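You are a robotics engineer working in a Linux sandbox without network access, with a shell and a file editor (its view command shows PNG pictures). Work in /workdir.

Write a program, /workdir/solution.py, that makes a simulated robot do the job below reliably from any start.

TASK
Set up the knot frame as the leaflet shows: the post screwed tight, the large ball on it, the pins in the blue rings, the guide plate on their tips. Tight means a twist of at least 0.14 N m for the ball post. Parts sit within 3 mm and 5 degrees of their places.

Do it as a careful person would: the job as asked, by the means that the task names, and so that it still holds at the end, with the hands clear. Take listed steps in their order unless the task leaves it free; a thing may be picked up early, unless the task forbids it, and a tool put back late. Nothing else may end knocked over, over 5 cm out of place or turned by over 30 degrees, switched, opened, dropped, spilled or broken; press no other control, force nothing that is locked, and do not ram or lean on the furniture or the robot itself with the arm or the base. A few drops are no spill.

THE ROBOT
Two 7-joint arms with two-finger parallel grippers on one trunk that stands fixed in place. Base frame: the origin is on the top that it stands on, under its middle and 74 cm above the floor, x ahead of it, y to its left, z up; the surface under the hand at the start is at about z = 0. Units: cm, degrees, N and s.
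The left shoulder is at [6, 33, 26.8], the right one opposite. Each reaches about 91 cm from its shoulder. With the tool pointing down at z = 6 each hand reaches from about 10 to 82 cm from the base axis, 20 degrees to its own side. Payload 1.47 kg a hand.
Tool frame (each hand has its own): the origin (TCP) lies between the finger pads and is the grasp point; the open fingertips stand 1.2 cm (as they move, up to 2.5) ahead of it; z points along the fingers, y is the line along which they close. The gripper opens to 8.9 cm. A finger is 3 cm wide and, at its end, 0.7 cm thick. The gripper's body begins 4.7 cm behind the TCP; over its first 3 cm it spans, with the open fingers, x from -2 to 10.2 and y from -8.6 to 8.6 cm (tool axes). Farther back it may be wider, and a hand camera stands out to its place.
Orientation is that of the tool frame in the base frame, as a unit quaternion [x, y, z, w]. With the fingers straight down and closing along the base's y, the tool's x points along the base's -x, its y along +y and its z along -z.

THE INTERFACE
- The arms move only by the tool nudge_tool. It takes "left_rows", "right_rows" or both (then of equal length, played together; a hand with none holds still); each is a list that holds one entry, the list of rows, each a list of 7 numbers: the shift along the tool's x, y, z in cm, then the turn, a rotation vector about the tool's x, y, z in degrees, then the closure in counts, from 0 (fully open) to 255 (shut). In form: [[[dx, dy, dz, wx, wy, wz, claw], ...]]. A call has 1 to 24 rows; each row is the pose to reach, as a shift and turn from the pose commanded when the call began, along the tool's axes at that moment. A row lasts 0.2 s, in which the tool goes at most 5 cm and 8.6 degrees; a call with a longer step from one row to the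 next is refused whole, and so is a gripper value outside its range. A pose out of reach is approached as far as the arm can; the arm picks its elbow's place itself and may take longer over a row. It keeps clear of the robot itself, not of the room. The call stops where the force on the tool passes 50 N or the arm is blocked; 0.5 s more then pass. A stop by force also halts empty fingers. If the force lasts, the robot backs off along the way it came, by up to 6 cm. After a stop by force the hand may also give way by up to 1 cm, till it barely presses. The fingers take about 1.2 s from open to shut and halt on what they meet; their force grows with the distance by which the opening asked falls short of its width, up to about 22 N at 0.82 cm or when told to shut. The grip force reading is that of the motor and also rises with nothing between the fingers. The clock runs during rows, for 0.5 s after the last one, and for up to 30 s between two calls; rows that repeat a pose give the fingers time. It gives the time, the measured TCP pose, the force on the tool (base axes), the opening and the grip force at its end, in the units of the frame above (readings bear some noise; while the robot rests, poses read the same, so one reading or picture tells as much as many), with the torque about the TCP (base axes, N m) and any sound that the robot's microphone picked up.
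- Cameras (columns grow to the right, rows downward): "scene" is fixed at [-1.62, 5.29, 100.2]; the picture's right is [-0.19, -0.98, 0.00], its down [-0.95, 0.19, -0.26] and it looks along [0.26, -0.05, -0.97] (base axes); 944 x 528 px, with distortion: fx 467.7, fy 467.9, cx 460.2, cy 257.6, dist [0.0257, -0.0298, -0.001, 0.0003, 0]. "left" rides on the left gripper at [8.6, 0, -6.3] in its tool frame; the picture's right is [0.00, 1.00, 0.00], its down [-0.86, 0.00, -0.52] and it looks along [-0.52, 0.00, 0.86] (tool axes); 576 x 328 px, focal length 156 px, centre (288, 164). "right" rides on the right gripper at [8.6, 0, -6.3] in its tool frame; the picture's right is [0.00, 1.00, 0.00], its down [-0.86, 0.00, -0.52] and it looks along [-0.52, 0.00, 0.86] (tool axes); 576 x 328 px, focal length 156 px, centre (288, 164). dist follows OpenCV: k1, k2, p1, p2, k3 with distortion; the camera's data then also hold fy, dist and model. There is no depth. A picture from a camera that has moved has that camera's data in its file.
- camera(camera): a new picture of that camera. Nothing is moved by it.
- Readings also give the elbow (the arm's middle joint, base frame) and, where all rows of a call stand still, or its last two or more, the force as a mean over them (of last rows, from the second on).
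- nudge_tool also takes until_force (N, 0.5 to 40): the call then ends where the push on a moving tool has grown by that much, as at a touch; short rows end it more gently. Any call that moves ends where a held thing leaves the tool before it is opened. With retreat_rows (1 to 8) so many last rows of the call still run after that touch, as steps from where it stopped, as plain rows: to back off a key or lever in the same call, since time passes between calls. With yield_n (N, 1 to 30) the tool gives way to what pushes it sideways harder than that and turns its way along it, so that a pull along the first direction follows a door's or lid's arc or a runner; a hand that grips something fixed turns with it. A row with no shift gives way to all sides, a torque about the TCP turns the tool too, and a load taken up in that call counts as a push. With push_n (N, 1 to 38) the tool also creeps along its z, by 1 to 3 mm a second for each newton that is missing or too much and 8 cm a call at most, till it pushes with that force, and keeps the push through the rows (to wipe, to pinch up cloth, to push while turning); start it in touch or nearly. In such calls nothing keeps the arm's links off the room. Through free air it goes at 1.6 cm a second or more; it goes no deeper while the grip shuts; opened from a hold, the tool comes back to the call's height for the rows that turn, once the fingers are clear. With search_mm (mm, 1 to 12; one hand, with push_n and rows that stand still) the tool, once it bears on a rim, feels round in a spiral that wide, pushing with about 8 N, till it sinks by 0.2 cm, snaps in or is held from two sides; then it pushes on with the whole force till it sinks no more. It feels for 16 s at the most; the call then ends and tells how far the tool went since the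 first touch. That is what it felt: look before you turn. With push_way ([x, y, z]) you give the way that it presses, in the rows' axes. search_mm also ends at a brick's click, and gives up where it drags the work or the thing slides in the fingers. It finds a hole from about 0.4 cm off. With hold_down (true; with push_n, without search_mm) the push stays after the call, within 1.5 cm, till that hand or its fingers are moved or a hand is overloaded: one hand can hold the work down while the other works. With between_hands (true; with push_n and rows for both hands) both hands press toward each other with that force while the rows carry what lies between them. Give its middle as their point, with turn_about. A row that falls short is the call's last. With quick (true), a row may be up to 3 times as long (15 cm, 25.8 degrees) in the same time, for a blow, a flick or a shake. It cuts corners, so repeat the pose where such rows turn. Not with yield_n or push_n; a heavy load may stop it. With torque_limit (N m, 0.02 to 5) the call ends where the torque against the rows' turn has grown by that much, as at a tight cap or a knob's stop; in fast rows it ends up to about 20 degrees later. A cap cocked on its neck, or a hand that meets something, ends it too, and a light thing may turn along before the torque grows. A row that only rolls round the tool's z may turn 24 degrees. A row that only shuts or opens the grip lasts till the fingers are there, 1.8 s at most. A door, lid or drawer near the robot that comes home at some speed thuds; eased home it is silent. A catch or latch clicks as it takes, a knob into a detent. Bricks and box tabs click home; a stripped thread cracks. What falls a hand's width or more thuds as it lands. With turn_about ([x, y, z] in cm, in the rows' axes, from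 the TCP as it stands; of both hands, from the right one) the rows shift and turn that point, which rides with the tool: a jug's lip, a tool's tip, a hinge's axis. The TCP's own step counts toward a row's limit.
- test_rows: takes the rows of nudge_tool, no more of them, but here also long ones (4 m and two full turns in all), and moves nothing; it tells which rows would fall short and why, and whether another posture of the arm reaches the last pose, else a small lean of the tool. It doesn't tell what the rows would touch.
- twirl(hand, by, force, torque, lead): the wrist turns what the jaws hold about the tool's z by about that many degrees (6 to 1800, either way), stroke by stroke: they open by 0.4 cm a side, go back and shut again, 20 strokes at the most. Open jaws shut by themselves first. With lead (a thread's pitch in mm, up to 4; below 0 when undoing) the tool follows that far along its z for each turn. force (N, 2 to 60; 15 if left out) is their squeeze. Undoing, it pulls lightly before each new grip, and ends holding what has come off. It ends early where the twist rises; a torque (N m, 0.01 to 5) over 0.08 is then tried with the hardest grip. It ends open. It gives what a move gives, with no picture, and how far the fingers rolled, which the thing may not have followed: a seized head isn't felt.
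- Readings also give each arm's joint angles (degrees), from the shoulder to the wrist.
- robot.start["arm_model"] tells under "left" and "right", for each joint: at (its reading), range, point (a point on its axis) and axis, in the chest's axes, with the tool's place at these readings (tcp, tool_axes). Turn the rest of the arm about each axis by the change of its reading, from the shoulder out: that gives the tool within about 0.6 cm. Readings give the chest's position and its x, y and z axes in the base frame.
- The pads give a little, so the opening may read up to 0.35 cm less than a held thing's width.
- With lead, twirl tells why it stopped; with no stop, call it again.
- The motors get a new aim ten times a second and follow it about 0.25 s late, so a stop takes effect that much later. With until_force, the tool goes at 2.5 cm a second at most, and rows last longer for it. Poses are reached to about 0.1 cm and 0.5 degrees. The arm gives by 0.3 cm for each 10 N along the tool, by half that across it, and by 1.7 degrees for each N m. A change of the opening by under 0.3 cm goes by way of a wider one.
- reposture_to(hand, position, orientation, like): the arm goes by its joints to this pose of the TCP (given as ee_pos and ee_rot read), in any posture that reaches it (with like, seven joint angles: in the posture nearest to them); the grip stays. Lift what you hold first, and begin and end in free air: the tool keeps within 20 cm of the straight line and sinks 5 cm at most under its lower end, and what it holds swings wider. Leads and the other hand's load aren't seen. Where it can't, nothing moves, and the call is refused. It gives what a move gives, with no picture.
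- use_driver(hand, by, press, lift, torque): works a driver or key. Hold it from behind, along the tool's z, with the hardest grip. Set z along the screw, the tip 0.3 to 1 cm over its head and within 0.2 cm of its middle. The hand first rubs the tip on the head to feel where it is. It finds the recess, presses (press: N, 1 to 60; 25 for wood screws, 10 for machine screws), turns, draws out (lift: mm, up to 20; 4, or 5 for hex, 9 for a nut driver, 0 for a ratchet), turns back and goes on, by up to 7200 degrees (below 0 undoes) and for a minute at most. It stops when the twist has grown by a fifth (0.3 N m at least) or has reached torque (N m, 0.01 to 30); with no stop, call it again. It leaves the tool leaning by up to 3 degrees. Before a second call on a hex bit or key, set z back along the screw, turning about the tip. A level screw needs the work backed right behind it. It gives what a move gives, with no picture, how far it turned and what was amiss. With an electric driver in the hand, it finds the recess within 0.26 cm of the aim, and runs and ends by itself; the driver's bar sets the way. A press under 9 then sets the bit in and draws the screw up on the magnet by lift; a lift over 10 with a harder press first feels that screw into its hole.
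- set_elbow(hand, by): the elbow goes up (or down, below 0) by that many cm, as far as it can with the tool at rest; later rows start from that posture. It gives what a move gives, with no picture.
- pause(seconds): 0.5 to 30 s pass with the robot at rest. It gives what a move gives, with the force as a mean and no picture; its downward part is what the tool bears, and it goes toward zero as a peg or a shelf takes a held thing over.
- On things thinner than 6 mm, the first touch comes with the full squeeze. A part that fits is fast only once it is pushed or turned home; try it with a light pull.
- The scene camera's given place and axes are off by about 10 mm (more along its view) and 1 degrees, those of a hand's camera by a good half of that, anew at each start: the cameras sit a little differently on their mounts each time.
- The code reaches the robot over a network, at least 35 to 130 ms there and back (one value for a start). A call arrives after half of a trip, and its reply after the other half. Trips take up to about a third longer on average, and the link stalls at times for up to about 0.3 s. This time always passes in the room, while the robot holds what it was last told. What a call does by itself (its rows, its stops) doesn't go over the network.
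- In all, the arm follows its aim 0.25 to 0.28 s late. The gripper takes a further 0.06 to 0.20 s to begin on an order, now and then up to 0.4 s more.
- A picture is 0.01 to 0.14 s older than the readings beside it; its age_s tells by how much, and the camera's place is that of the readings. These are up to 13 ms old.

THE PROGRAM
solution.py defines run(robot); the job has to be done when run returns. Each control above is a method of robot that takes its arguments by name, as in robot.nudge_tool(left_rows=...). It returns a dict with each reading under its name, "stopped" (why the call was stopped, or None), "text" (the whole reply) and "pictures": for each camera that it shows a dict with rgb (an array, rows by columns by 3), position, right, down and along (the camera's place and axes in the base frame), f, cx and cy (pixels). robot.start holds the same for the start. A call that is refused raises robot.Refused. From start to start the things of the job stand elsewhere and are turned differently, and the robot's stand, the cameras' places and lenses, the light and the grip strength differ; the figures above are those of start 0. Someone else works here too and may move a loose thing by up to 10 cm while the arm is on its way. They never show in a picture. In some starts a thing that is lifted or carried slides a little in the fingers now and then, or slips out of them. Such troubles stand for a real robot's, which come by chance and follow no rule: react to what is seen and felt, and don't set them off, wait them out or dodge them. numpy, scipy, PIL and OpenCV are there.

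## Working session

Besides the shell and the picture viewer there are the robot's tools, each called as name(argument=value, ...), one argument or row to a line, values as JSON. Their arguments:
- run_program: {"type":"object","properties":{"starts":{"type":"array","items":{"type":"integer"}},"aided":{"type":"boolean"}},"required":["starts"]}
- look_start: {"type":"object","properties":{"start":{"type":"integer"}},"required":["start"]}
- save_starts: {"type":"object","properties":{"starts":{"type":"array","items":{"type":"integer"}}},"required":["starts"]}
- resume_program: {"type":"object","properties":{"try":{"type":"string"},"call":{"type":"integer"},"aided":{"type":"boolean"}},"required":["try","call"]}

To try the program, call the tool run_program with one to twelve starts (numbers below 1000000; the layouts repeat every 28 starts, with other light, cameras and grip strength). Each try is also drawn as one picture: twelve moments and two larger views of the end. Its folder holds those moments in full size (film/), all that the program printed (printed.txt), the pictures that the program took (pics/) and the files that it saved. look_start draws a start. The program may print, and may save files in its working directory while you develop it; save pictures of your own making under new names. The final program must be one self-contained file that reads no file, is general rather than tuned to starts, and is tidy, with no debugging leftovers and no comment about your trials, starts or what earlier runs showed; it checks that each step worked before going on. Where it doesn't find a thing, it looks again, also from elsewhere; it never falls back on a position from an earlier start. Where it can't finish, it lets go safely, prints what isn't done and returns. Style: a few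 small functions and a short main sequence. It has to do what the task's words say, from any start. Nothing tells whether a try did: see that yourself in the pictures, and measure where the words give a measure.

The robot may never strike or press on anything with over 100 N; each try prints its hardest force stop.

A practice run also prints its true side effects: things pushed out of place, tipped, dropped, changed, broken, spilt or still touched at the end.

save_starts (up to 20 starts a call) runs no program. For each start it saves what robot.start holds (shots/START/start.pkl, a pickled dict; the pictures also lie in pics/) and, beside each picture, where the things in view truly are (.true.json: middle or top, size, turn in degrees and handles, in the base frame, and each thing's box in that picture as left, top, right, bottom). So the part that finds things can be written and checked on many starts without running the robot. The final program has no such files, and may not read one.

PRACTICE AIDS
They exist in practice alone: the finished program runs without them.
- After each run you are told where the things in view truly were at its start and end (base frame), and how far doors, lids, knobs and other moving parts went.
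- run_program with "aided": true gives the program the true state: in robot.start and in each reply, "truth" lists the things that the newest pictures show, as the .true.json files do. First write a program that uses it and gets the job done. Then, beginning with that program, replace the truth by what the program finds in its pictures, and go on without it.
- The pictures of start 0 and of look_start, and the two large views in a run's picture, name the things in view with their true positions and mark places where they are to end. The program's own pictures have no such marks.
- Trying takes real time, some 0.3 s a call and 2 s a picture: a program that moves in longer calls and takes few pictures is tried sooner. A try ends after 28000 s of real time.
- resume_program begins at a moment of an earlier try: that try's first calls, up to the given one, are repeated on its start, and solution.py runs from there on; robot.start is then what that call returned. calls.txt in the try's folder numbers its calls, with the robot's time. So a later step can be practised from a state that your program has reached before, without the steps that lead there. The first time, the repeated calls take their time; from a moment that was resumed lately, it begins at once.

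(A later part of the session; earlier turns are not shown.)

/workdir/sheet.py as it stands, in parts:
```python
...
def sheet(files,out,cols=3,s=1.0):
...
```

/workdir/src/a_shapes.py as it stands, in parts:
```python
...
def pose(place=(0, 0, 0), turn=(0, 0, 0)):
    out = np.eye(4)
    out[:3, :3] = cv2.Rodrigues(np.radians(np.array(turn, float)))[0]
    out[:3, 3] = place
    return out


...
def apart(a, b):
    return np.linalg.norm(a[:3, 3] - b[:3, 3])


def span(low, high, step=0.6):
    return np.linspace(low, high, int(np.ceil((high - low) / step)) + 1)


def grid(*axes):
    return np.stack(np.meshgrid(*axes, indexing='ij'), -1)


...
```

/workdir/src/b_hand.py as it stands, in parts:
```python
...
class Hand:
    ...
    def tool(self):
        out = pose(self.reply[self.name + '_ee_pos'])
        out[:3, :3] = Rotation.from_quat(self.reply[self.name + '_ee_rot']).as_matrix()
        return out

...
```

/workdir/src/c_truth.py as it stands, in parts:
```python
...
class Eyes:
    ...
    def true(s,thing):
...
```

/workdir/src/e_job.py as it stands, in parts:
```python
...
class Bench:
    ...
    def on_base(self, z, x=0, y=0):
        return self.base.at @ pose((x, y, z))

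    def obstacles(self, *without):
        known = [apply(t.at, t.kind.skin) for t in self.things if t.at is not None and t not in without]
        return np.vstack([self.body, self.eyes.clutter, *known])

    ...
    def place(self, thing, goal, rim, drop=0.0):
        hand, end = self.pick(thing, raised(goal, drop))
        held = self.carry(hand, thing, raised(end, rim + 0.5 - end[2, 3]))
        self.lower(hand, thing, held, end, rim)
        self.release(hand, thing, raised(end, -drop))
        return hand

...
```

```bash
cd /workdir && cat src/a_shapes.py src/b_hand.py
```

```text
"""Sets up the monkey fist frame: block, ball post, large ball, four pins, guide plate.

Lengths are in cm, angles in degrees. A pose is a 4 x 4 matrix in the robot's base frame.
A part's own frame has its origin in the middle of its foot, with z up.
"""
import itertools
from dataclasses import dataclass, field

import cv2
import numpy as np
from scipy.optimize import least_squares
from scipy.spatial import cKDTree
from scipy.spatial.transform import Rotation


class Trouble(Exception):
    """A step did not go as it should."""


# ---------------------------------------------------------------- geometry

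def pose(place=(0, 0, 0), turn=(0, 0, 0)):
    out = np.eye(4)
    out[:3, :3] = cv2.Rodrigues(np.radians(np.array(turn, float)))[0]
    out[:3, 3] = place
    return out


def upright(place, yaw=0.0):
    return pose(place, (0, 0, yaw))


def raised(at, height):
    return pose((0, 0, height)) @ at


def backed(tool, distance):
    return tool @ pose((0, 0, -distance))


def tool_at(place, yaw, pitch=0.0):
    """Fingers down, the camera looking toward yaw; a positive pitch makes it look more steeply."""
    return upright(place, yaw) @ pose(turn=(0, 180 + pitch, 0))


def yaw_and_lean(tool):
    axis = np.cross((0, 0, -1), tool[:3, 2])
    plumb = pose(turn=-axis * tilt(-tool[:3, 2]) / max(np.linalg.norm(axis), 1e-9)) @ tool
    return heading(-plumb[:3, 0]), turn_of(inverse(plumb) @ tool)[:2]


def inverse(at):
    return np.linalg.inv(at)


def apply(at, points):
    return points @ at[:3, :3].T + at[:3, 3]


def turn_of(at):
    return Rotation.from_matrix(at[:3, :3]).as_rotvec(degrees=True)


def heading(vector):
    return np.degrees(np.arctan2(vector[1], vector[0]))


def tilt(axis):
    return np.degrees(np.arccos(np.clip(axis[2], -1, 1)))


def apart(a, b):
    return np.linalg.norm(a[:3, 3] - b[:3, 3])


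def span(low, high, step=0.6):
    return np.linspace(low, high, int(np.ceil((high - low) / step)) + 1)


def grid(*axes):
    return np.stack(np.meshgrid(*axes, indexing='ij'), -1)


def circle(radius, z, x=0.0, y=0.0, count=24):
    a = np.linspace(0, 2 * np.pi, count, endpoint=False)
    return np.c_[x + radius * np.cos(a), y + radius * np.sin(a), np.full(count, z)]


def box(x, y, low, high, step=0.6):
    """Points on the faces of a box that spans -x..x, -y..y and low..high."""
    points = grid(span(-x, x, step), span(-y, y, step), span(low, high, step)).reshape(-1, 3)
    return points[(np.isclose(abs(points[:, :2]), (x, y)).any(1)) | np.isin(points[:, 2], (low, high))]


def tube(radius, low, high, count=24):
    return np.vstack([circle(radius, z, count=count) for z in span(low, high)])


def sphere(radius):
    return np.vstack([circle(radius * np.sin(a), radius * (1 - np.cos(a))) for a in span(0, np.pi, 0.2)])


# ---------------------------------------------------------------- the kit

@dataclass(eq=False)
class Kind:
    name: str
    skin: np.ndarray                # points on its surface
    width: float = 0.0              # across the fingers
    grip: float = 0.0               # height of the fingertips over its foot
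    square: bool = False


CORNERS = [(2, 2), (-2, 2), (-2, -2), (2, -2)]
SLOTS = (-6, -2, 2, 6)
BASE_TOP, STUD_TOP, BLOCK_TOP, PIN_FLOOR = 1.2, 5.0, 3.7, 0.4
BASE = Kind('base', np.vstack([box(5.5, 6.5, 0, BASE_TOP), box(3.2, 3.2, BASE_TOP, 1.6), tube(0.4, BASE_TOP, STUD_TOP, 6)]))
RACK = Kind('pin rack', box(9.2, 1.8, 0, 2.4))
LEAFLET = Kind('leaflet', grid([0], span(-21, 21, 1), span(0, 26.5, 1)).reshape(-1, 3) @ [[1, 0, 0], [0, 1, 0], [0.5, 0, 1]])
BLOCK = Kind('pin block', box(2.8, 2.8, 0, 2.5), 5.6, 0.9, True)
POST = Kind('ball post', tube(1.1, 0, 3.2), 2.2, 1.1)
BALL = Kind('large ball', sphere(1.9), 3.8, 0.85)
PIN = Kind('pin', np.vstack([tube(0.4, 0, 10, 8), tube(0.3, 10, 11.1, 8), circle(0.1, 11.5, count=8)]), 0.8, 8.4)
PLATE = Kind('guide plate', box(2.7, 2.7, 0, 1.0), 5.4, 0.2, True)


@dataclass(eq=False)
class Thing:
    kind: Kind
    at: np.ndarray = None           # None while its place is unknown


def robot_body():
    """Points on the mast and on the feet of both arms."""
    pole = tube(2.0, 11.8, 45, 12)
    pole[:, 0] -= 1 + 0.1 * (pole[:, 2] - 11.8)
    foot = np.vstack([tube(6.4, 0, 1, 48), tube(4.8, 1, 16, 36)])
    return np.vstack([tube(5.1, 0, 9, 48), box(9.9, 2.9, 9, 11.9) - (3.2, 0, 0), pole, foot + (6, 33, 0), foot + (6, -33, 0)])


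def fingertips(gap):
    """How far the fingertips stand ahead of the tool's origin at this opening."""
    return np.sqrt(5.5 ** 2 - (gap / 2 - 0.95) ** 2) - 3.03


def hand_boxes(gap):
    """The hand as boxes (x from, x to, |y| from, |y| to, front z), each reaching back along the tool."""
    tip, pad = fingertips(gap), gap / 2
    return np.array([(-1.55, 1.55, pad, pad + 0.8, tip), (-1.55, 1.55, pad, pad + 1.6, tip - 1.1),
                     (-1.5, 1.5, -9, pad + 3.0, tip - 3.7), (-1.0, 1.0, -9, min(pad + 5.3, 9.1), tip - 5.2),
                     (-3.1, 3.1, -9, 5.7, -4.4), (-4.3, 4.3, -9, 5.9, -9.5), (-6.1, 0, -9, 3.0, -7.5),
                     (0, 11.6, -9, 1.8, -5.8), (-6.2, 6.2, -9, 6.2, -15.5)])


def clearance(tool, gap, obstacles, far=3.0):
    """The least distance from the hand to the obstacles, up to far."""
    local = apply(inverse(tool), obstacles)
    local = local[(local[:, 2] < 2.5 + far) & (abs(local[:, 0] - 2.7) < 9 + far) & (abs(local[:, 1]) < 9.1 + far)]
    x, y, z = local[:, :1], abs(local[:, 1:2]), local[:, 2:]
    b = hand_boxes(gap).T
    outside = np.stack([np.maximum(b[0] - x, x - b[1]), np.maximum(b[2] - y, y - b[3]), z - b[4]])
    distance = np.sqrt((np.maximum(outside, 0) ** 2).sum(0)) + np.minimum(outside.max(0), 0)
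    return distance.min(initial=far)


# ---------------------------------------------------------------- the hands

OPEN = 8.87


class Hand:
    def __init__(self, robot, name):
        self.robot, self.name, self.side = robot, name, 1 if name == 'left' else -1
        self.shoulder = np.array([6.0, 33.0 * self.side, 26.8])
        self.reply = robot.start
        self.claw = 0
        self.mount = np.zeros(6)        # how the camera sits off its given place: shift and turn
        self.parked = False

    @property
    def tool(self):
        out = pose(self.reply[self.name + '_ee_pos'])
        out[:3, :3] = Rotation.from_quat(self.reply[self.name + '_ee_rot']).as_matrix()
        return out

    @property
    def gap(self):
        return self.reply[self.name + '_finger_gap']

    def roll(self, tool):
        """The wrist's roll from the direction of the shoulder; its joint ends near 0 and 360."""
        return (yaw_and_lean(tool)[0] - heading(tool[:3, 3] - self.shoulder)) % 360

    def path(self, stops, start=None, step=4.0):
        """Poses along straight lines through the stops; the wrist turns the way its joint allows."""
        def coordinates(tool, near):
            roll = self.roll(tool)
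            if near is not None and not 25 < roll < 335 and not 60 < near < 300:
                roll += 360 * round((near - roll) / 360)
            return np.r_[tool[:3, 3], roll + heading(tool[:3, 3] - self.shoulder), yaw_and_lean(tool)[1]], roll

        by_joint = 180 + self.side * self.reply[self.name + '_joint angles'][6]
        here, roll = coordinates(self.tool, by_joint) if start is None else coordinates(start, None)
        poses = []
        for stop in stops:
            there, roll = coordinates(stop, roll)
            change = there - here
            count = max(1, int(np.ceil(max(np.linalg.norm(change[:3]) / step, abs(change[3:]).sum() / 8))))
            for c in here + np.outer(np.arange(1, count + 1) / count, change):
                poses.append(tool_at(c[:3], c[3]) @ pose(turn=(c[4], c[5], 0)))
            here = there
        return poses

    def rows(self, poses):
        """The poses as steps from the measured pose, with turns that grow without a jump."""
        rows, turn = [], np.zeros(3)
        for relative in (inverse(self.tool) @ p for p in poses):
            new = turn_of(relative)
            other = new - 360 * new / max(np.linalg.norm(new), 1e-9)
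            turn = min(new, other, key=lambda t: np.linalg.norm(t - turn)) if np.linalg.norm(new) > 1 else new
            rows.append([*map(float, relative[:3, 3]), *map(float, turn), self.claw])
        return {self.name + '_rows': [rows]}

    def play(self, poses, **options):
        """Runs the poses; tells whether something stopped the hand."""
        self.parked = False
        for first in range(0, len(poses), 22):
            some = poses[first:first + 22]
            self.reply = self.robot.nudge_tool(**self.rows(some + some[-1:] * 2), **options)
            if self.reply['stopped']:
                return True
        return False

    def move(self, *stops):
        self.play(self.path(stops))
        if apart(self.tool, stops[-1]) > 1.5:
            raise Trouble(f'the {self.name} hand did not get where it should')

    def feel(self, goal, force=4.0, step=1.0):
        """Goes slowly to the goal; tells whether it touched something on the way."""
        return self.play(self.path([goal], step=step), until_force=force)

    def settle(self, goal, within=0.04):
        for _ in range(4):
            if apart(self.tool, goal) < within and np.linalg.norm(turn_of(inverse(goal) @ self.tool)) < 0.5:
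                break
            aim = goal.copy()
            aim[:3, 3] += 0.25 * (self.tool[:3, 3] - goal[:3, 3])
            self.play([aim])

    def open_to(self, gap):
        self.claw = int(np.clip(round((OPEN - gap) / 0.0351), 0, 255)) if gap else 255
        self.play([self.tool])

    def reaches(self, stops):
        poses = self.path(stops)
        some = [poses[i] for i in np.unique(np.linspace(0, len(poses) - 1, 24).round().astype(int))]
        try:
            return 'every row is in reach' in self.robot.test_rows(**self.rows(some))['text']
        except self.robot.Refused:
            return False

    def mirrored(self, x, y, z, yaw, pitch=0):
        return tool_at((x, y * self.side, z), yaw * self.side, pitch)
```

```bash
cd /workdir && cat src/c_truth.py src/d_plan.py src/z_debug.py
```

```text
import pickle
NAMES={BLOCK:'pin block',POST:'ball post',BALL:'large core ball',PLATE:'guide plate',PIN:'frame pin'}
class Eyes:
    def __init__(s,bench): s.b=bench; s.clutter=np.zeros((0,3)); s.log=[]; s.truth=[]; s.other={}
    def look(s,hand,tag):
        r=s.b.robot.camera(camera=hand.name); s.truth=r['truth']
        pic=dict(r['pictures'][hand.name]); pic['png']=cv2.imencode('.png',pic.pop('rgb'))[1]
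        s.log.append(dict(tag=tag,hand=hand.name,pic=pic,truth=r['truth'],tool=hand.tool,gap=hand.gap,t=hand.reply['t'],belief=[(t.kind.name,None if t.at is None else t.at.copy()) for t in s.b.things]))
        pickle.dump(s.log,open('log.pkl','wb'))
    def true(s,thing):
        c=[t for t in s.truth if t['name']==NAMES[thing.kind]]
        if not c: return None
        H=thing.kind.skin[:,2].max()/2
        if thing.at is not None: c.sort(key=lambda t:np.linalg.norm(np.subtract(t['centre'],apply(thing.at,np.array([0,0,H])))))
        t=c[0]
        if t['tilt']>4 and thing.kind is not BALL: print('TILTED',t)
        yaw=t['yaw']
        if thing.at is not None:
            old=heading(thing.at[:3,0]); yaw=yaw+90*round((old-yaw)/90) if thing.kind.square else old
        return upright(np.subtract(t['centre'],(0,0,H)),yaw)
    def absorb(s):
        b=s.b
        for t in (b.block,b.post,b.ball,b.plate):
            a=s.true(t)
            if a is not None: t.at=a
        for t in s.truth:
            if t['name']=='small core ball' and b.base.at is None:
                c=np.array(t['centre'])*(1,1,0); b.base.at=upright(c+(-12.03,6.95,0)); b.rack.at=upright(c+(-8.5,-9.1,0),-28)
                for p,x in zip(b.pins,SLOTS): p.at=b.rack.at@pose((x,0,PIN_FLOOR))
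            if t['name']=='knot frame leaflet': b.leaflet.at=upright((*t['centre'][:2],0),t['yaw']+90)@pose((-9.65,0,0))
            elif t['name'] not in NAMES.values() and 'leaflet' not in t['name']:
                r=max(t['size'][:2])/2; s.other[t['name']]=tube(r,0,t['foot_top_z'][1])+(*t['centre'][:2],0)
        if s.other: s.clutter=np.vstack(list(s.other.values()))
    def survey(s):
        b=s.b
        for h in sorted(b.hands,key=lambda h:h.side*h.tool[1,3]):
            h.move(raised(h.tool,max(0,33-h.tool[2,3])),h.mirrored(40,33,35,40))
        for h in b.hands:
            for v in [(34,20,32,20),(26,26,32,160),(20,9,30,215)]:
                h.move(h.mirrored(*v)); s.look(h,'survey'); s.absorb()
            for roll in (290,180,70) if h.side>0 else (70,180,290):
                at=b.on_base(11.5)[:3,3]; g=tool_at(at,heading(at-h.shoulder)+roll)
                b.travel(h,g); s.look(h,'calib'); s.absorb()
            if h.side>0: b.park(h)
    def search(s):
        h=[h for h in s.b.hands if not h.parked][0]
        for v in [(34,10,32,20),(26,10,32,160)]:
            s.b.travel(h,h.mirrored(*v)); s.look(h,'search'); s.absorb()
    def check(s,thing,hand):
        s.look(hand,'check '+thing.kind.name); a=s.true(thing)
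        if a is None: print('   not listed',thing.kind.name); return
        d=apart(a,thing.at)
        if d>.25: print('check',thing.kind.name,'off by',(a[:3,3]-thing.at[:3,3]).round(2),'tool',hand.tool[:3,3])
        if d>1: raise Trouble('moved')
        if thing.at[2,3]<1.1 and thing.kind is not PIN: thing.at=a
    def in_hand(s,thing,hand):
        s.look(hand,'held '+thing.kind.name); a=s.true(thing)
        if a is None: print('   not listed',thing.kind.name); return
        if apart(a,thing.at)>.2: print('SLID',thing.kind.name,(inverse(hand.tool)@a-inverse(hand.tool)@thing.at)[:3,3].round(2),'t',hand.reply['t']); thing.at=a


# ---------------------------------------------------------------- planning

def grasps(thing):
    """Tool poses that take the thing between the pads, from above or leaning."""
    kind, at = thing.kind, thing.at
    body = apply(at, kind.skin)
    floor, top = body[:, 2].min(), body[:, 2].max()
    standing = kind is BALL or abs(at[2, 2]) > 0.9
    if kind.square:
        yaws = [heading(axis) + turn for axis in at[:3, :2].T if abs(axis[2]) < 0.5 for turn in (90, 270)]
    else:
        yaws = range(0, 360, 15) if standing else [heading(at[:3, 2]), heading(-at[:3, 2])]
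    overlap = min(kind.skin[:, 2].max() - kind.grip, 2.0)
    middle = apply(at, np.array([0, 0, kind.grip + overlap / 2]))
    if kind is BALL or (kind.square and at[2, 2] < 0.9):
        middle = np.r_[(body.min(0) + body.max(0))[:2] / 2, (floor + top) / 2]
    lowest = floor + min(kind.grip, 0.6 if standing else 0.15)
    for yaw, pitch in itertools.product(yaws, [0] if kind is PIN and standing else [0, 15, -15, 30, -30, 45, -45]):
        tool = backed(tool_at(middle, yaw, pitch), fingertips(kind.width) - overlap / 2)
        corner = tool[2, 3] + fingertips(kind.width) * tool[2, 2] - 1.5 * abs(tool[2, 0])
        yield raised(tool, max(0, lowest - corner))


def awkwardness(hand, tool):
    """How poorly a pose suits this arm; infinite if it is not worth trying."""
    wrist = backed(tool, 25)[:3, 3]
    reach = np.linalg.norm((wrist - hand.shoulder)[:2])
    roll, lean = abs(hand.roll(tool) - 180), tilt(-tool[:3, 2])
    if roll > 150 or lean > 80 or not 17 < reach < 70:
        return np.inf
    return lean / 15 + (roll / 150) ** 4 + max(0, 27 - reach) / 3 + max(0, reach - 45) / 15


def crowding(tool, gap, obstacles):
    """How near a pose comes to other things; infinite if it touches them."""
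    room = clearance(tool, gap, obstacles)
    lowest = apply(tool, np.array([(11.6, 0, -6), (-6.1, 0, -7.5), (-6.2, 0, -15.5)]))[:, 2].min()
    return np.inf if room < 0.1 or lowest < 1.5 else 2.5 / room


def nearby(points, at, radius=28):
    return points[np.linalg.norm(points[:, :2] - at[:2, 3], axis=1) < radius]


def symmetric(kind, goal):
    return [goal @ upright((0, 0, 0), yaw) for yaw in range(0, 360, 90 if kind.square else 30)]


def route(hand, goal, obstacles, load=None, start=None):
    """Stops of the lowest free way to the goal. load: points of a held thing in the tool's frame."""
    start = hand.tool if start is None else start
    tree = cKDTree(obstacles)

    def room(tool):
        held = 3.0 if load is None else tree.query(apply(tool, load[::3]))[0].min()
        return min(held, clearance(tool, OPEN if load is None else hand.gap, obstacles))

    def lifted(tool, height):
        return raised(tool, max(0, height - tool[2, 3]))

    hanging = 8.0 if load is None else max(tool[2, 3] - apply(tool, load)[:, 2].min() for tool in (start, goal))
    margin = min(1.5, room(start) - 0.1, room(goal) - 0.1)
    for height, detour in itertools.product(hanging + np.arange(6, 32, 3), (False, True)):
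        first, last = lifted(start, height), lifted(goal, height)
        middle = last.copy()
        middle[:2, 3] = 27, (first[1, 3] + last[1, 3]) / 2
        stops = [first, middle, last, goal] if detour else [first, last, goal]
        if all(room(tool) >= margin for tool in hand.path(stops, start, step=1.5)):
            return stops
    raise Trouble('no free way for the hand')


# ---- development only
def _wrap():
    import time
    T0=time.time()
    play=Hand.play
    def p2(s,poses,**o):
        r=play(s,poses,**o)
        if r or 'push_n' in o: print('     stop',s.reply['t'],s.name,s.tool[:3,3],'aim',poses[-1][:3,3].round(2),'F',s.reply[s.name+'_ft_force'],'gap',s.gap,list(o)[:1],str(s.reply['stopped'])[14:90])
        elif apart(s.tool,poses[-1])>.5: print('     SHORT',s.reply['t'],s.name,s.tool[:3,3],'aim',poses[-1][:3,3].round(2),s.reply['text'][-200:])
        return r
    Hand.play=p2
    reaches=Hand.reaches
    def r2(s,stops):
        r=reaches(s,stops)
        if not r: print('     unreachable',s.name,stops[2][:3,3].round(1),np.round(yaw_and_lean(stops[2])[0]),yaw_and_lean(stops[2])[1].round())
        return r
    Hand.reaches=r2
    choose=Bench.choose
    def c2(s,thing,goal):
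        t=time.time(); h,g,o,e=choose(s,thing,goal); y,l=yaw_and_lean(g)
        print(f"[{h.reply['t']:.0f}s real {time.time()-T0:.0f}] {thing.kind.name} at {thing.at[:3,3].round(2)} {h.name} yaw {y:.0f} pitch {l[1]:.0f} open {o:.1f} room {clearance(g,o,s.obstacles(thing)):.1f} plan {time.time()-t:.1f}s")
        return h,g,o,e
    Bench.choose=c2
    global run
    run0=run
    def run(robot):
        np.set_printoptions(suppress=True)
        import sys,io
        out=sys.stdout; sys.stdout=open('dbg.txt','w',buffering=1)
        try: run0(robot)
        except Exception:
            import traceback; traceback.print_exc(file=sys.stdout); raise
        finally: print('real',round(time.time()-T0)); sys.stdout=out
_wrap()
```

```bash
cd /workdir && cat src/e_job.py
```

```text
# ---------------------------------------------------------------- handling

class Bench:
    """The hands, what they have seen, and the moves that all steps share."""

    def __init__(self, robot):
        self.robot = robot
        self.hands = [Hand(robot, 'left'), Hand(robot, 'right')]
        self.base, self.rack, self.leaflet = Thing(BASE), Thing(RACK), Thing(LEAFLET)
        self.block, self.post, self.ball, self.plate = Thing(BLOCK), Thing(POST), Thing(BALL), Thing(PLATE)
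        self.pins = [Thing(PIN) for _ in SLOTS]
        self.things = [self.base, self.rack, self.leaflet, self.block, self.post, self.ball, self.plate, *self.pins]
        self.body = robot_body()

    def on_base(self, z, x=0, y=0):
        return self.base.at @ pose((x, y, z))

    def obstacles(self, *without):
        known = [apply(t.at, t.kind.skin) for t in self.things if t.at is not None and t not in without]
        return np.vstack([self.body, self.eyes.clutter, *known])

    def park(self, hand):
        if not hand.parked:
            over = hand.tool
            if over[2, 3] < 30:
                hand.move(*route(hand, hand.mirrored(30, 22, 34, 150), self.obstacles()))
            hand.move(hand.mirrored(40, 38, 35, 170), hand.mirrored(27, 69, 35, 200))
            hand.parked = True

    def take_turn(self, hand):
        """Makes this hand the one that works; the other waits far to its side."""
        self.park(self.hands[hand is self.hands[0]])
        if hand.parked:
            hand.move(hand.mirrored(40, 38, 35, 170), hand.mirrored(30, 18, 32, 150))

    def travel(self, hand, goal, held=None):
        load = None if held is None else apply(inverse(hand.tool) @ held.at, held.kind.skin)
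        hand.move(*route(hand, goal, self.obstacles(held), load))

    def choose(self, thing, goal):
        """The hand, its grasp and the thing's turn at the goal that leave the most room."""
        kind, obstacles = thing.kind, self.obstacles(thing)
        here, there = nearby(obstacles, thing.at), nearby(obstacles, goal)
        picks = []
        for grasp in grasps(thing):
            cost, opening = min((crowding(grasp, kind.width + extra, here) + 1 / extra, kind.width + extra) for extra in (1.2, 2.6))
            picks += [(cost + awkwardness(hand, grasp) + 0.5 * hand.parked, hand, grasp, opening) for hand in self.hands]
        options = []
        for cost, hand, grasp, opening in sorted(picks, key=lambda p: p[0])[:30]:
            ends = [(end, end @ inverse(thing.at) @ grasp) for end in symmetric(kind, goal)]
            for end, tool in sorted(ends, key=lambda e: awkwardness(hand, e[1]))[:4]:
                total = cost + awkwardness(hand, tool) + min(crowding(tool, kind.width + 1.0, there), 30) / 4
                options.append((total + abs(hand.roll(tool) - hand.roll(grasp)) / 400, hand, grasp, opening, end))
        refused = []
        for total, hand, grasp, opening, end in sorted(options, key=lambda o: o[0]):
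            if not np.isfinite(total) or any(hand is h and grasp is g for h, g in refused):
                continue
            self.take_turn(hand)
            tool = end @ inverse(thing.at) @ grasp
            if hand.reaches([raised(backed(grasp, 10), 6), backed(grasp, 10), grasp, backed(grasp, 12), raised(tool, 6), tool]):
                return hand, grasp, opening, end
            refused.append((hand, grasp))
        raise Trouble(f'no way to grip the {kind.name}')

    def approach(self, hand, thing, grasp):
        """Comes down in stages and looks at each, since the thing may have been moved meanwhile."""
        relative = inverse(thing.at) @ grasp
        for distance in (10, 4.5, 0):
            if distance < 10 and hand.feel(backed(thing.at @ relative, distance)):
                raise Trouble(f'touched something on the way to the {thing.kind.name}')
            self.eyes.check(thing, hand)
        hand.settle(thing.at @ relative, 0.08)

    def pick(self, thing, goal):
        hand, grasp, opening, end = self.choose(thing, goal)
        hand.open_to(opening)
        self.travel(hand, backed(grasp, 10))
        self.approach(hand, thing, grasp)
        hand.open_to(0)
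        self.keep_hold(hand, thing)
        return hand, end

    def keep_hold(self, hand, thing):
        if abs(hand.gap - thing.kind.width + 0.1) > 0.35:
            raise Trouble(f'the {thing.kind.name} is not in the fingers')

    def carry(self, hand, thing, hover):
        """Lifts the held thing and brings it to the hover pose, as it is seen to sit in the fingers."""
        held = inverse(hand.tool) @ thing.at
        hand.move(backed(hand.tool, 4))
        for _ in range(3):
            self.keep_hold(hand, thing)
            thing.at = hand.tool @ held
            self.eyes.in_hand(thing, hand)
            held = inverse(hand.tool) @ thing.at
            if apart(thing.at, hover) > 2:
                self.travel(hand, hover @ inverse(held), thing)
            else:
                hand.settle(hover @ inverse(held))
                return held

    def lower(self, hand, thing, held, goal, rim):
        """Feels the thing down over the rim to the goal, searching if it bears on the rim."""
        def height():
            self.keep_hold(hand, thing)
            return (hand.tool @ held)[2, 3]

        target = goal @ inverse(held)
        if hand.feel(target, 5, 0.3) and height() > rim - 0.35:
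            hand.play([hand.tool], push_n=8, search_mm=3, push_way=[*map(float, -hand.tool[2, :3])])
            if height() > rim - 0.2:
                raise Trouble(f'the {thing.kind.name} did not go in')
            if height() > goal[2, 3] + 0.3:
                hand.feel(raised(hand.tool, goal[2, 3] - height()), 5, 0.3)
        return height()

    def release(self, hand, thing, at):
        hand.open_to(thing.kind.width + 1.2)
        thing.at = at
        hand.move(backed(hand.tool, 5))
        self.eyes.check(thing, hand)

    def place(self, thing, goal, rim, drop=0.0):
        hand, end = self.pick(thing, raised(goal, drop))
        held = self.carry(hand, thing, raised(end, rim + 0.5 - end[2, 3]))
        self.lower(hand, thing, held, end, rim)
        self.release(hand, thing, raised(end, -drop))
        return hand

    def recover(self):
        for hand in self.hands:
            if not hand.parked:
                hand.open_to(min(OPEN, hand.gap + 1.5))
                hand.move(backed(hand.tool, 6))


# ---------------------------------------------------------------- the steps

def seat_block(bench):
    if apart(bench.ball.at, bench.base.at) < 7:
        bench.place(bench.ball, bench.on_base(0, 0, 13), 0.3)
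    bench.place(bench.block, bench.on_base(BASE_TOP), STUD_TOP)


def screw_post(bench):
    hand = bench.place(bench.post, bench.on_base(4.2), STUD_TOP)
    grasp = tool_at(bench.on_base(7.7)[:3, 3], heading(bench.base.at[:3, 3] - hand.shoulder) + 180)
    hand.move(raised(grasp, 7))
    hand.feel(grasp)
    hand.settle(grasp)
    for _ in range(4):
        hand.reply = bench.robot.twirl(hand=hand.name, by=1800, force=15, torque=0.2, lead=1.25)
        if 'torque' in (hand.reply['stopped'] or ''):
            break
    bench.post.at = bench.on_base(BLOCK_TOP)
    hand.open_to(3.6)
    hand.move(backed(hand.tool, 5))


def seat_ball(bench):
    bench.place(bench.ball, bench.on_base(6.7), 7.2)


def seat_pin(bench, pin, corner):
    bench.place(pin, bench.on_base(BASE_TOP, *corner), BLOCK_TOP, drop=1.2)


def seat_plate(bench):
    bench.place(bench.plate, bench.on_base(11.2), 12.7)


def run(robot):
    bench = Bench(robot)
    bench.eyes.survey()
    steps = [(seat_block,), (screw_post,), (seat_ball,), *[(seat_pin, p, c) for p, c in zip(bench.pins, CORNERS)], (seat_plate,)]
    for step, *args in steps:
        for _ in range(3):
            try:
                step(bench, *args)
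                break
            except Trouble as trouble:
                print('TROUBLE', trouble)
                bench.recover()
                bench.eyes.search()
        else:
            return
    for hand in bench.hands:
        bench.park(hand)
```

```bash
cd /workdir && ls runs runs/011*/ && ls shots/24 shots/24/pics && python3 -c "
import json,glob
for s in (14,23,24,0):
    for f in sorted(glob.glob(f'shots/{s}/pics/*scene.true.json')):
        d=json.load(open(f))
        for t in (d if isinstance(d,list) else d['things']): print(s,{k:t[k] for k in t if k in('name','centre','size','yaw','tilt')})
" | grep -v "frame pin"; cat runs/011*/dbg.txt | grep -v SHORT | head -40; cat sheet.py tools_view.py ba.py
```

```text
runs:
003_start2
004_start0
005_start0
006_start0
007_start0
008_start0
009_start1
010_start1
011_start2

runs/011_start2/:
calls.txt
dbg.txt
film
film.png
log.pkl
pics
printed.txt
solution.py
shots/24:
pics
start.pkl

shots/24/pics:
000_left.json
000_left.png
000_left.true.json
000_right.json
000_right.png
000_right.true.json
000_scene.json
000_scene.png
000_scene.true.json
14 {'name': 'pin block', 'centre': [20.3, 9.4, 1.3], 'size': [5.6, 5.6, 2.5], 'yaw': 178.0, 'tilt': 0}
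14 {'name': 'large core ball', 'centre': [26.3, -6.7, 3.1], 'size': [3.8, 3.8, 3.8], 'yaw': 49.0, 'tilt': 0}
14 {'name': 'guide plate', 'centre': [38.3, 13.2, 0.5], 'size': [5.4, 5.4, 1.0], 'yaw': -156.0, 'tilt': 0}
14 {'name': 'ball post', 'centre': [41.5, 25.0, 1.6], 'size': [2.2, 2.2, 3.2], 'yaw': 25.0, 'tilt': 0}
14 {'name': 'knot frame leaflet', 'centre': [58.9, 3.0, 13.3], 'size': [42.0, 19.3, 26.5], 'yaw': -101.0, 'tilt': 0}
14 {'name': 'small core ball', 'centre': [40.3, -7.9, 2.1], 'size': [2.5, 2.5, 2.5], 'yaw': 90.0, 'tilt': 0}
14 {'name': 'spindle cap', 'centre': [43.8, 29.0, 0.9], 'size': [2.0, 2.0, 1.8], 'yaw': -90.0, 'tilt': 0}
14 {'name': 'thumb nut', 'centre': [37.8, 30.0, 0.8], 'size': [3.0, 3.0, 1.5], 'yaw': -90.0, 'tilt': 0}
14 {'name': 'red buckle tongue', 'centre': [27.9, 27.2, 0.7], 'size': [1.3, 3.4, 5.0], 'yaw': -10.0, 'tilt': 90}
14 {'name': 'short post', 'centre': [37.1, 38.7, 3.1], 'size': [6.1, 4.0, 7.9], 'yaw': 96.0, 'tilt': 90}
14 {'name': 'green bobbin', 'centre': [45.3, 43.5, 2.2], 'size': [5.2, 5.2, 4.4], 'yaw': 90.0, 'tilt': 0}
23 {'name': 'pin block', 'centre': [5.6, -17.7, 1.3], 'size': [5.6, 5.6, 2.5], 'yaw': -78.0, 'tilt': 0}
23 {'name': 'large core ball', 'centre': [18.6, -6.1, 3.1], 'size': [3.8, 3.8, 3.8], 'yaw': 35.0, 'tilt': 0}
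23 {'name': 'guide plate', 'centre': [20.1, 13.7, 0.5], 'size': [5.4, 5.4, 1.0], 'yaw': 158.0, 'tilt': 0}
23 {'name': 'ball post', 'centre': [17.0, -28.2, 1.6], 'size': [2.2, 2.2, 3.2], 'yaw': 73.0, 'tilt': 0}
23 {'name': 'knot frame leaflet', 'centre': [50.2, 3.2, 13.3], 'size': [42.0, 19.3, 26.5], 'yaw': -100.0, 'tilt': 0}
23 {'name': 'small core ball', 'centre': [30.3, -7.9, 2.1], 'size': [2.5, 2.5, 2.5], 'yaw': 90.0, 'tilt': 0}
23 {'name': 'spindle cap', 'centre': [33.8, 29.0, 0.9], 'size': [2.0, 2.0, 1.8], 'yaw': -90.0, 'tilt': 0}
24 {'name': 'pin block', 'centre': [14.9, 6.6, 1.3], 'size': [5.6, 5.6, 2.5], 'yaw': 121.0, 'tilt': 0}
24 {'name': 'large core ball', 'centre': [25.6, -3.9, 1.9], 'size': [3.8, 3.8, 3.8], 'yaw': 114.0, 'tilt': 66}
24 {'name': 'guide plate', 'centre': [27.0, 8.8, 0.5], 'size': [5.4, 5.4, 1.0], 'yaw': -75.0, 'tilt': 0}
24 {'name': 'ball post', 'centre': [8.6, -0.5, 1.6], 'size': [2.2, 2.2, 3.2], 'yaw': -67.0, 'tilt': 0}
24 {'name': 'knot frame leaflet', 'centre': [45.3, -10.1, 13.3], 'size': [42.0, 19.3, 26.5], 'yaw': -89.0, 'tilt': 0}
24 {'name': 'small core ball', 'centre': [30.3, -12.9, 2.1], 'size': [2.5, 2.5, 2.5], 'yaw': 90.0, 'tilt': 0}
24 {'name': 'spindle cap', 'centre': [33.8, 24.0, 0.9], 'size': [2.0, 2.0, 1.8], 'yaw': -90.0, 'tilt': 0}
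24 {'name': 'thumb nut', 'centre': [27.8, 25.0, 0.8], 'size': [3.0, 3.0, 1.5], 'yaw': -90.0, 'tilt': 0}
0 {'name': 'pin block', 'centre': [12.5, -6.1, 1.3], 'size': [5.6, 5.6, 2.5], 'yaw': 179.0, 'tilt': 0}
0 {'name': 'large core ball', 'centre': [31.6, 15.1, 1.9], 'size': [3.8, 3.8, 3.8], 'yaw': 17.0, 'tilt': 0}
0 {'name': 'guide plate', 'centre': [10.8, 10.8, 0.5], 'size': [5.4, 5.4, 1.0], 'yaw': 112.0, 'tilt': 0}
0 {'name': 'ball post', 'centre': [21.6, -17.6, 1.6], 'size': [2.2, 2.2, 3.2], 'yaw': -79.0, 'tilt': 0}
0 {'name': 'knot frame leaflet', 'centre': [53.9, -1.8, 13.3], 'size': [42.0, 19.3, 26.5], 'yaw': -90.0, 'tilt': 0}
0 {'name': 'small core ball', 'centre': [35.3, -2.9, 2.1], 'size': [2.5, 2.5, 2.5], 'yaw': 90.0, 'tilt': 0}
0 {'name': 'spindle cap', 'centre': [38.8, 34.0, 0.9], 'size': [2.0, 2.0, 1.8], 'yaw': -90.0, 'tilt': 0}
0 {'name': 'thumb nut', 'centre': [32.8, 35.0, 0.8], 'size': [3.0, 3.0, 1.5], 'yaw': -90.0, 'tilt': 0}
0 {'name': 'red buckle tongue', 'centre': [22.9, 32.2, 0.7], 'size': [1.3, 3.4, 5.0], 'yaw': -10.0, 'tilt': 90}
0 {'name': 'short post', 'centre': [32.1, 43.7, 3.1], 'size': [6.1, 4.0, 7.9], 'yaw': 96.0, 'tilt': 90}
0 {'name': 'green bobbin', 'centre': [40.3, 48.5, 2.2], 'size': [5.2, 5.2, 4.4], 'yaw': 90.0, 'tilt': 0}
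[54s real 39] pin block at [29.4   7.9   0.05] right yaw -114 pitch -0 open 8.2 room 3.0 plan 0.3s
     stop 78.6 right [23.5  -5.97  8.08] aim [23.3  -5.95  4.23] F [-1.2, -0.1, -0.8] gap 5.58 ['until_force']  4 (right hand): the force on the tool changed by as much as was asked; the 
     stop 84.9 right [23.29 -5.92  4.26] aim [23.5  -5.97  8.08] F [-1.0, -1.1, 1.7] gap 5.58 ['push_n']  3 (right hand): it sank and bears again, or is held from two sides; the com
[88s real 70] ball post at [ 30.5 -15.8   0. ] right yaw -150 pitch 0 open 3.4 room 1.0 plan 0.5s
     stop 111.6 right [23.17 -5.89  8.57] aim [23.21 -5.9   7.78] F [-0.8, -0.8, 0.9] gap 2.2 ['until_force']  4 (right hand): the force on the tool changed by as much as was asked; the 
     stop 115.2 right [23.31 -5.98  7.79] aim [23.17 -5.89  8.57] F [-0.7, 0.6, 1.3] gap 2.2 ['push_n']  3 (right hand): it sank and bears again, or is held from two sides; the com
[240s real 204] large ball at [28.3 17.4  0. ] left yaw 105 pitch -0 open 6.4 room 2.8 plan 6.4s
[268s real 224] pin at [ 21.5  -19.18   0.4 ] left yaw 150 pitch 0 open 3.4 room 2.4 plan 0.3s
[295s real 246] pin at [ 25.03 -21.06   0.4 ] left yaw 150 pitch 0 open 3.4 room 2.4 plan 0.2s
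[322s real 267] pin at [ 28.57 -22.94   0.4 ] left yaw 150 pitch 0 open 3.4 room 2.4 plan 0.2s
right_elbow: [-2.88, -39.03, 54.64]
left joints allow a turn about the tool's z of: [270.0, -270.0]
chest position: [0.02, 0.0, 26.78]
chest axes: [[1.0, 0.0, 0.0], [0.0, 1.0, 0.0], [0.0, 0.0, 1.0]]
right_elbow: [-2.88, -39.03, 54.64]
left joints allow a turn about the tool's z of: [190.0, -210.0]
chest position: [0.02, 0.0, 26.78]
chest axes: [[1.0, 0.0, 0.0], [0.0, 1.0, 0.0], [0.0, 0.0, 1.0]]
right_elbow: [-4.93, -41.01, 53.54]
right joints allow a turn about the tool's z of: [220.0, -270.0]
chest position: [0.02, 0.0, 26.78]
chest axes: [[1.0, 0.0, 0.0], [0.0, 1.0, 0.0], [0.0, 0.0, 1.0]]
[362s real 292] pin at [ 32.1  -24.82   0.4 ] right yaw -165 pitch -0 open 3.4 room 3.0 plan 4.4s
right_elbow: [-6.89, -40.9, 52.4]
right joints allow a turn about the tool's z of: [210.0, -250.0]
chest position: [0.02, 0.0, 26.78]
chest axes: [[1.0, 0.0, 0.0], [0.0, 1.0, 0.0], [0.0, 0.0, 1.0]]
[388s real 310] guide plate at [15.6  5.1  0. ] right yaw -90 pitch 0 open 8.0 room 1.2 plan 0.2s
     stop 404.9 right [22.64  1.52 13.08] aim [23.29 -5.89 15.63] F [1.0, -0.5, -0.5] gap 2.34 []  5 (right hand): the held thing left the tool; the commanded pose is now the
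TROUBLE the right hand did not get where it should
[416s real 327] guide plate at [22.3  3.4  0. ] right yaw -86 pitch 0 open 8.0 room 0.8 plan 0.3s
right_elbow: [0.88, -36.15, 55.95]
right joints allow a turn about the tool's z of: [210.0, -190.0]
chest position: [0.02, 0.0, 26.78]
chest axes: [[1.0, 0.0, 0.0], [0.0, 1.0, 0.0], [0.0, 0.0, 1.0]]
real 350
import sys,cv2,numpy as np
def sheet(files,out,cols=3,s=1.0):
    ims=[]
    for f in files:
        im=cv2.imread(f) if isinstance(f,str) else f
        im=cv2.resize(im,None,fx=s,fy=s,interpolation=cv2.INTER_CUBIC if s>1 else cv2.INTER_AREA)
        if isinstance(f,str): cv2.putText(im,f.split('/')[-1][:-4],(3,14),0,0.5,(0,255,255),1)
        ims.append(im)
    H=max(i.shape[0] for i in ims);W=max(i.shape[1] for i in ims)
    ims=[cv2.copyMakeBorder(i,0,H-i.shape[0],0,W-i.shape[1],0) for i in ims]
    while len(ims)%cols: ims.append(np.zeros_like(ims[0]))
    cv2.imwrite(out,np.vstack([np.hstack(ims[i:i+cols]) for i in range(0,len(ims),cols)]))
if __name__=='__main__': sheet(sys.argv[4:],sys.argv[1],int(sys.argv[2]),float(sys.argv[3]))
import sys, cv2, numpy as np
def crop(path, x0,y0,x1,y1,s,out):
    im=cv2.imread(path)[y0:y1,x0:x1]
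    cv2.imwrite(out,cv2.resize(im,None,fx=s,fy=s,interpolation=cv2.INTER_CUBIC))
if __name__=='__main__':
    a=sys.argv
    crop(a[1],*map(int,a[2:6]),float(a[6]),a[7])
import pickle,sys,cv2,numpy as np
from scipy.spatial.transform import Rotation as Rot
from scipy.optimize import least_squares
def cam_of(pic,c=np.zeros(7)):
    R=np.array([pic['right'],pic['down'],pic['along']]).T
    u,_,vt=np.linalg.svd(R);R=u@vt
    return np.array(pic['position'])+R@c[:3], R@Rot.from_rotvec(c[3:6],degrees=True).as_matrix(), pic['f']*(1+c[6]/100), np.array([pic['cx'],pic['cy']])
def proj(cam,P):
    q=(np.asarray(P)-cam[0])@cam[1]; return q[...,:2]/np.maximum(q[...,2:],1e-3)*cam[2]+cam[3]
def ray(cam,uv):
    uv=np.asarray(uv,float); d=np.concatenate([(uv-cam[3])/cam[2],np.ones(uv.shape[:-1]+(1,))],-1)@cam[1].T; return d/np.linalg.norm(d,axis=-1,keepdims=True)
def ortho(pic,cam,x0,x1,y0,y1,z,res):
    X,Y=np.meshgrid(np.arange(x1,x0,-res),np.arange(y1,y0,-res),indexing='ij')
    uv=proj(cam,np.stack([X,Y,np.full_like(X,z)],-1)).astype(np.float32)
    return cv2.remap(pic['rgb'],uv[...,0],uv[...,1],cv2.INTER_CUBIC),uv
def calibrate(pics,box=(5,42,-22,22),free=7):
    sift=cv2.SIFT_create(contrastThreshold=0.015); F=[]
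    for p in pics:
        o,uv=ortho(p,cam_of(p),*box,1,0.1)
        m=((uv[...,0]>3)&(uv[...,0]<572)&(uv[...,1]>3)&(uv[...,1]<195)).astype(np.uint8)
        k,d=sift.detectAndCompute(cv2.cvtColor(o,cv2.COLOR_RGB2GRAY),m)
        xy=np.array([q.pt for q in k]); P=np.stack([box[1]-xy[:,1]*.1,box[3]-xy[:,0]*.1,np.ones(len(xy))],-1)
        F.append((P,proj(cam_of(p),P),d))
    M=[]
    for i in range(len(F)):
        for j in range(i):
            for a,b in cv2.BFMatcher().knnMatch(F[i][2],F[j][2],k=2):
                if a.distance<.7*b.distance and np.linalg.norm(F[i][0][a.queryIdx]-F[j][0][a.trainIdx])<3: M.append((i,j,*F[i][1][a.queryIdx],*F[j][1][a.trainIdx]))
    M=np.array(M); I,J=M[:,0].astype(int),M[:,1].astype(int)
    def res(c):
        c=np.r_[c,np.zeros(7-len(c))]
        cams=[cam_of(p,c) for p in pics]; A=np.zeros((len(M),3));B=A.copy();a=A.copy();b=A.copy()
        for k,cm in enumerate(cams):
            A[I==k]=cm[0];B[J==k]=cm[0];a[I==k]=ray(cm,M[I==k,2:4]);b[J==k]=ray(cm,M[J==k,4:6])
        n=np.cross(a,b);n/=np.linalg.norm(n,axis=1,keepdims=True)
        return ((A-B)*n).sum(1)
    s=least_squares(res,np.zeros(free),loss='cauchy',f_scale=.1); s=least_squares(res,s.x,loss='cauchy',f_scale=.03)
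    print(len(M),s.x.round(3),np.median(abs(s.fun)))
    return np.r_[s.x,np.zeros(7-free)]
if __name__=='__main__':
    L=pickle.load(open(sys.argv[1],'rb'))
    E=[e for e in L if e['cam']=='right'][1:]
    pics=[e['pic'] for e in E]
    for e in E[:6]:
        p,R=e['pose']['right']; c=cam_of(e['pic']); print(R.T@(c[0]-p),(R.T@c[1]).round(4).ravel(),e['pic']['age_s'],e['pic']['position'])
    calibrate(pics); c=calibrate(pics,free=6); np.save('c0.npy',c)
    calibrate(pics[:6],free=6);calibrate(pics[6:],free=6)
```

```bash
cd /workdir && cat > logs.py <<'E'
import pickle,glob,cv2,numpy as np
def load(n):
    L=pickle.load(open(glob.glob(f'/workdir/runs/{int(n):03d}_*/log.pkl')[0],'rb'))
    for e in L:
        if 'png' in e['pic']: e['pic']['rgb']=cv2.imdecode(e['pic']['png'],1)
    return L
def bgr(e,label=None):
    im=e['pic']['rgb'][...,::-1].copy()
    cv2.putText(im,label or f"{e['hand']} {e['tag']}",(3,14),0,.5,(0,255,255),1); return im
E
python3 -c "
from logs import *; from sheet import sheet
L=load(11); print(len(L)); sheet([bgr(e) for e in L[:12]],'v/a.png',3,1.0)"
```

```text
66
```

View /workdir/v/a.png

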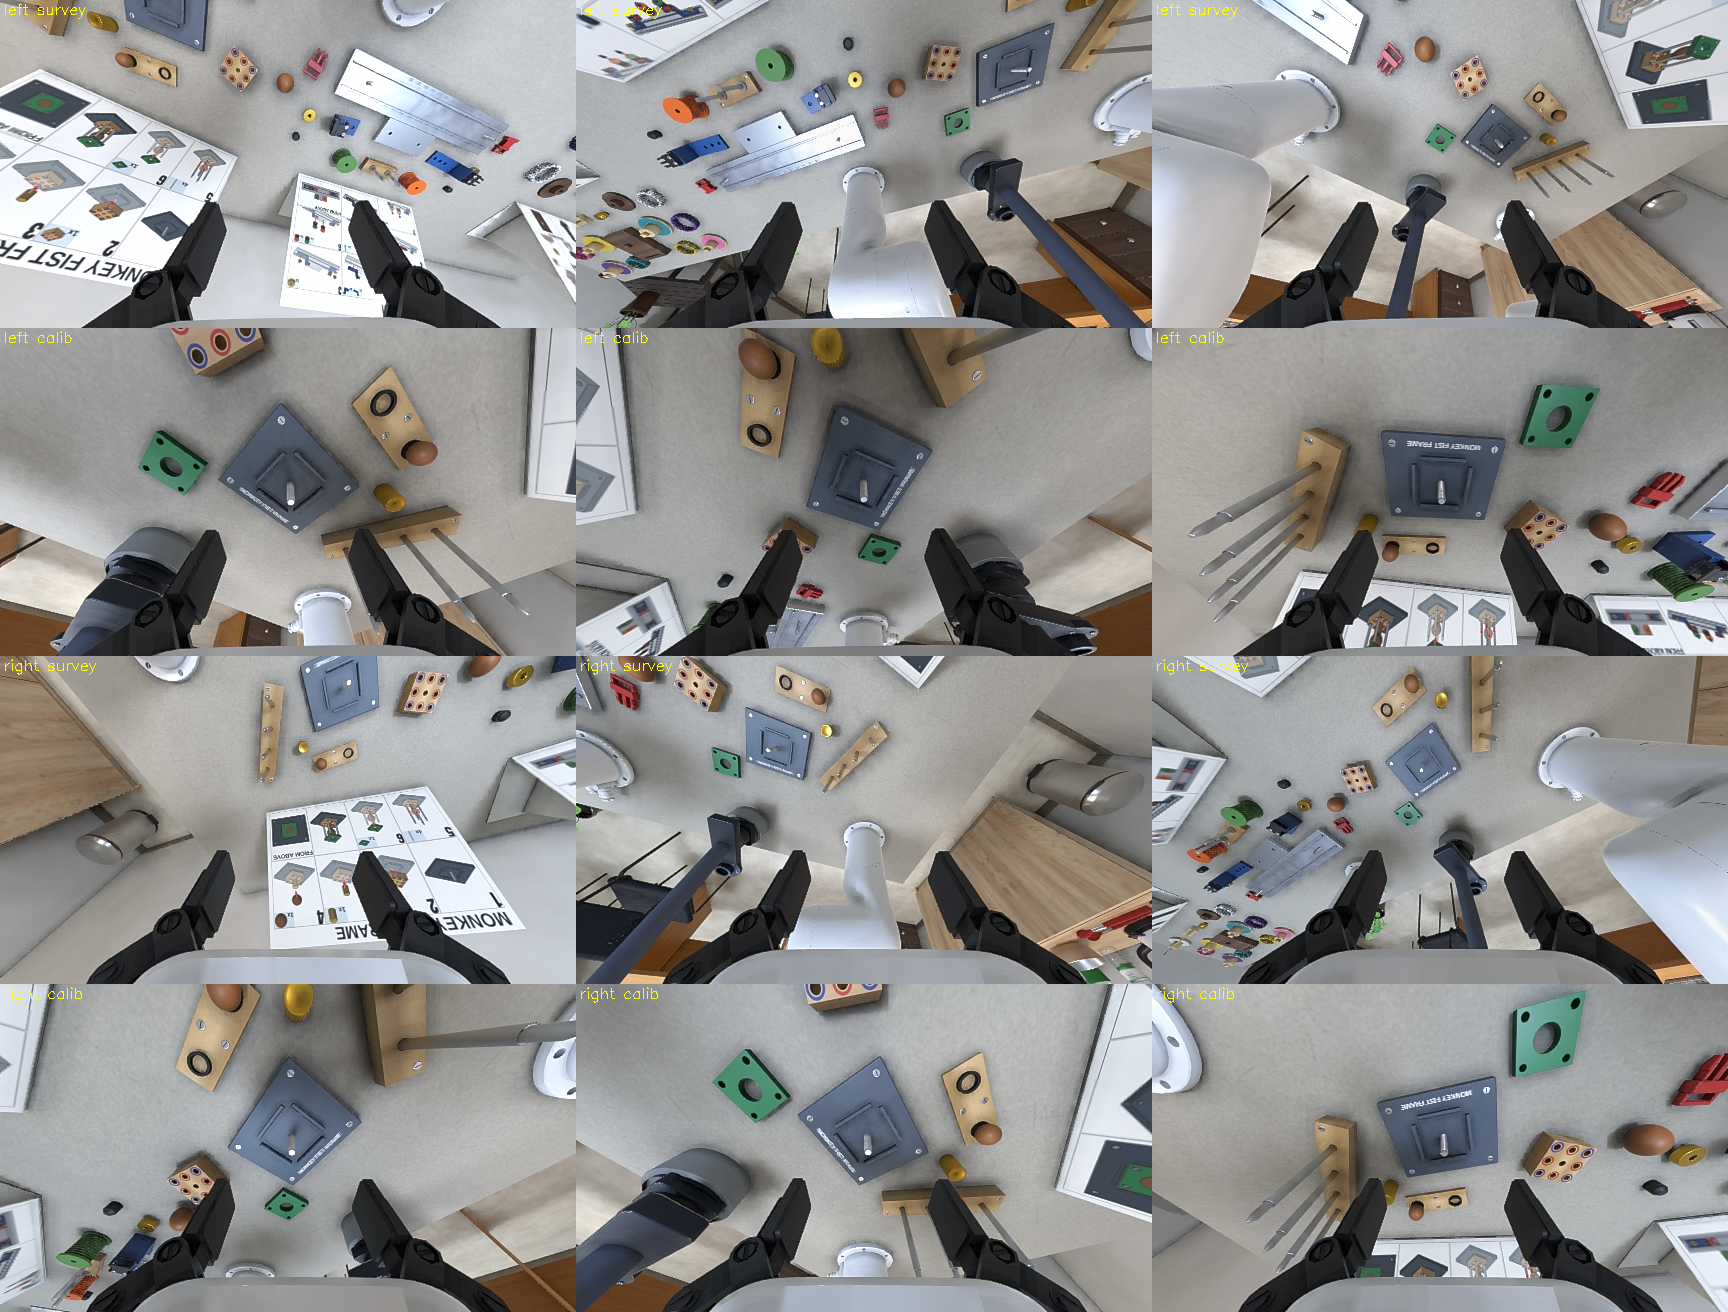

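```bash
cd /workdir && python3 - <<'E'
import re
s=open('src/z_debug.py').read()
s=s.replace("elif apart(s.tool,poses[-1])>.5: print('     SHORT',s.reply['t'],s.name,s.tool[:3,3],'aim',poses[-1][:3,3].round(2),s.reply['text'][-200:])","elif apart(s.tool,poses[-1])>1: print('     SHORT',s.reply['t'],s.name,s.tool[:3,3],'aim',poses[-1][:3,3].round(2))")
open('src/z_debug.py','w').write(s)
s=open('src/e_job.py').read()
s=s.replace("bench.place(bench.ball, bench.on_base(0, 0, 13), 0.3)","bench.place(bench.ball, bench.free_spot(bench.ball), 0.3)")
s=s.replace("""    def park(self, hand):""","""    def free_spot(self, thing):
        spots = grid(span(18, 34, 1), span(-20, 20, 1), [0]).reshape(-1, 3)
        room = cKDTree(self.obstacles(thing)[:, :2]).query(spots[:, :2])[0]
        return pose(spots[room.argmax()])

    def park(self, hand):""")
open('src/e_job.py','w').write(s)
E
cat > build.sh <<'E'
#!/bin/sh
# build.sh truth | dev | final
cd /workdir
case $1 in
truth) cat src/a_shapes.py src/b_hand.py src/c_truth.py src/d_plan.py src/e_job.py src/z_debug.py > solution.py;;
dev) cat src/a_shapes.py src/b_hand.py src/c_eyes.py src/d_plan.py src/e_job.py src/z_debug.py > solution.py;;
final) cat src/a_shapes.py src/b_hand.py src/c_eyes.py src/d_plan.py src/e_job.py > solution.py;;
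esac
python3 -c "import solution"
E
chmod +x build.sh && ./build.sh truth
```

```text
(no output)
```

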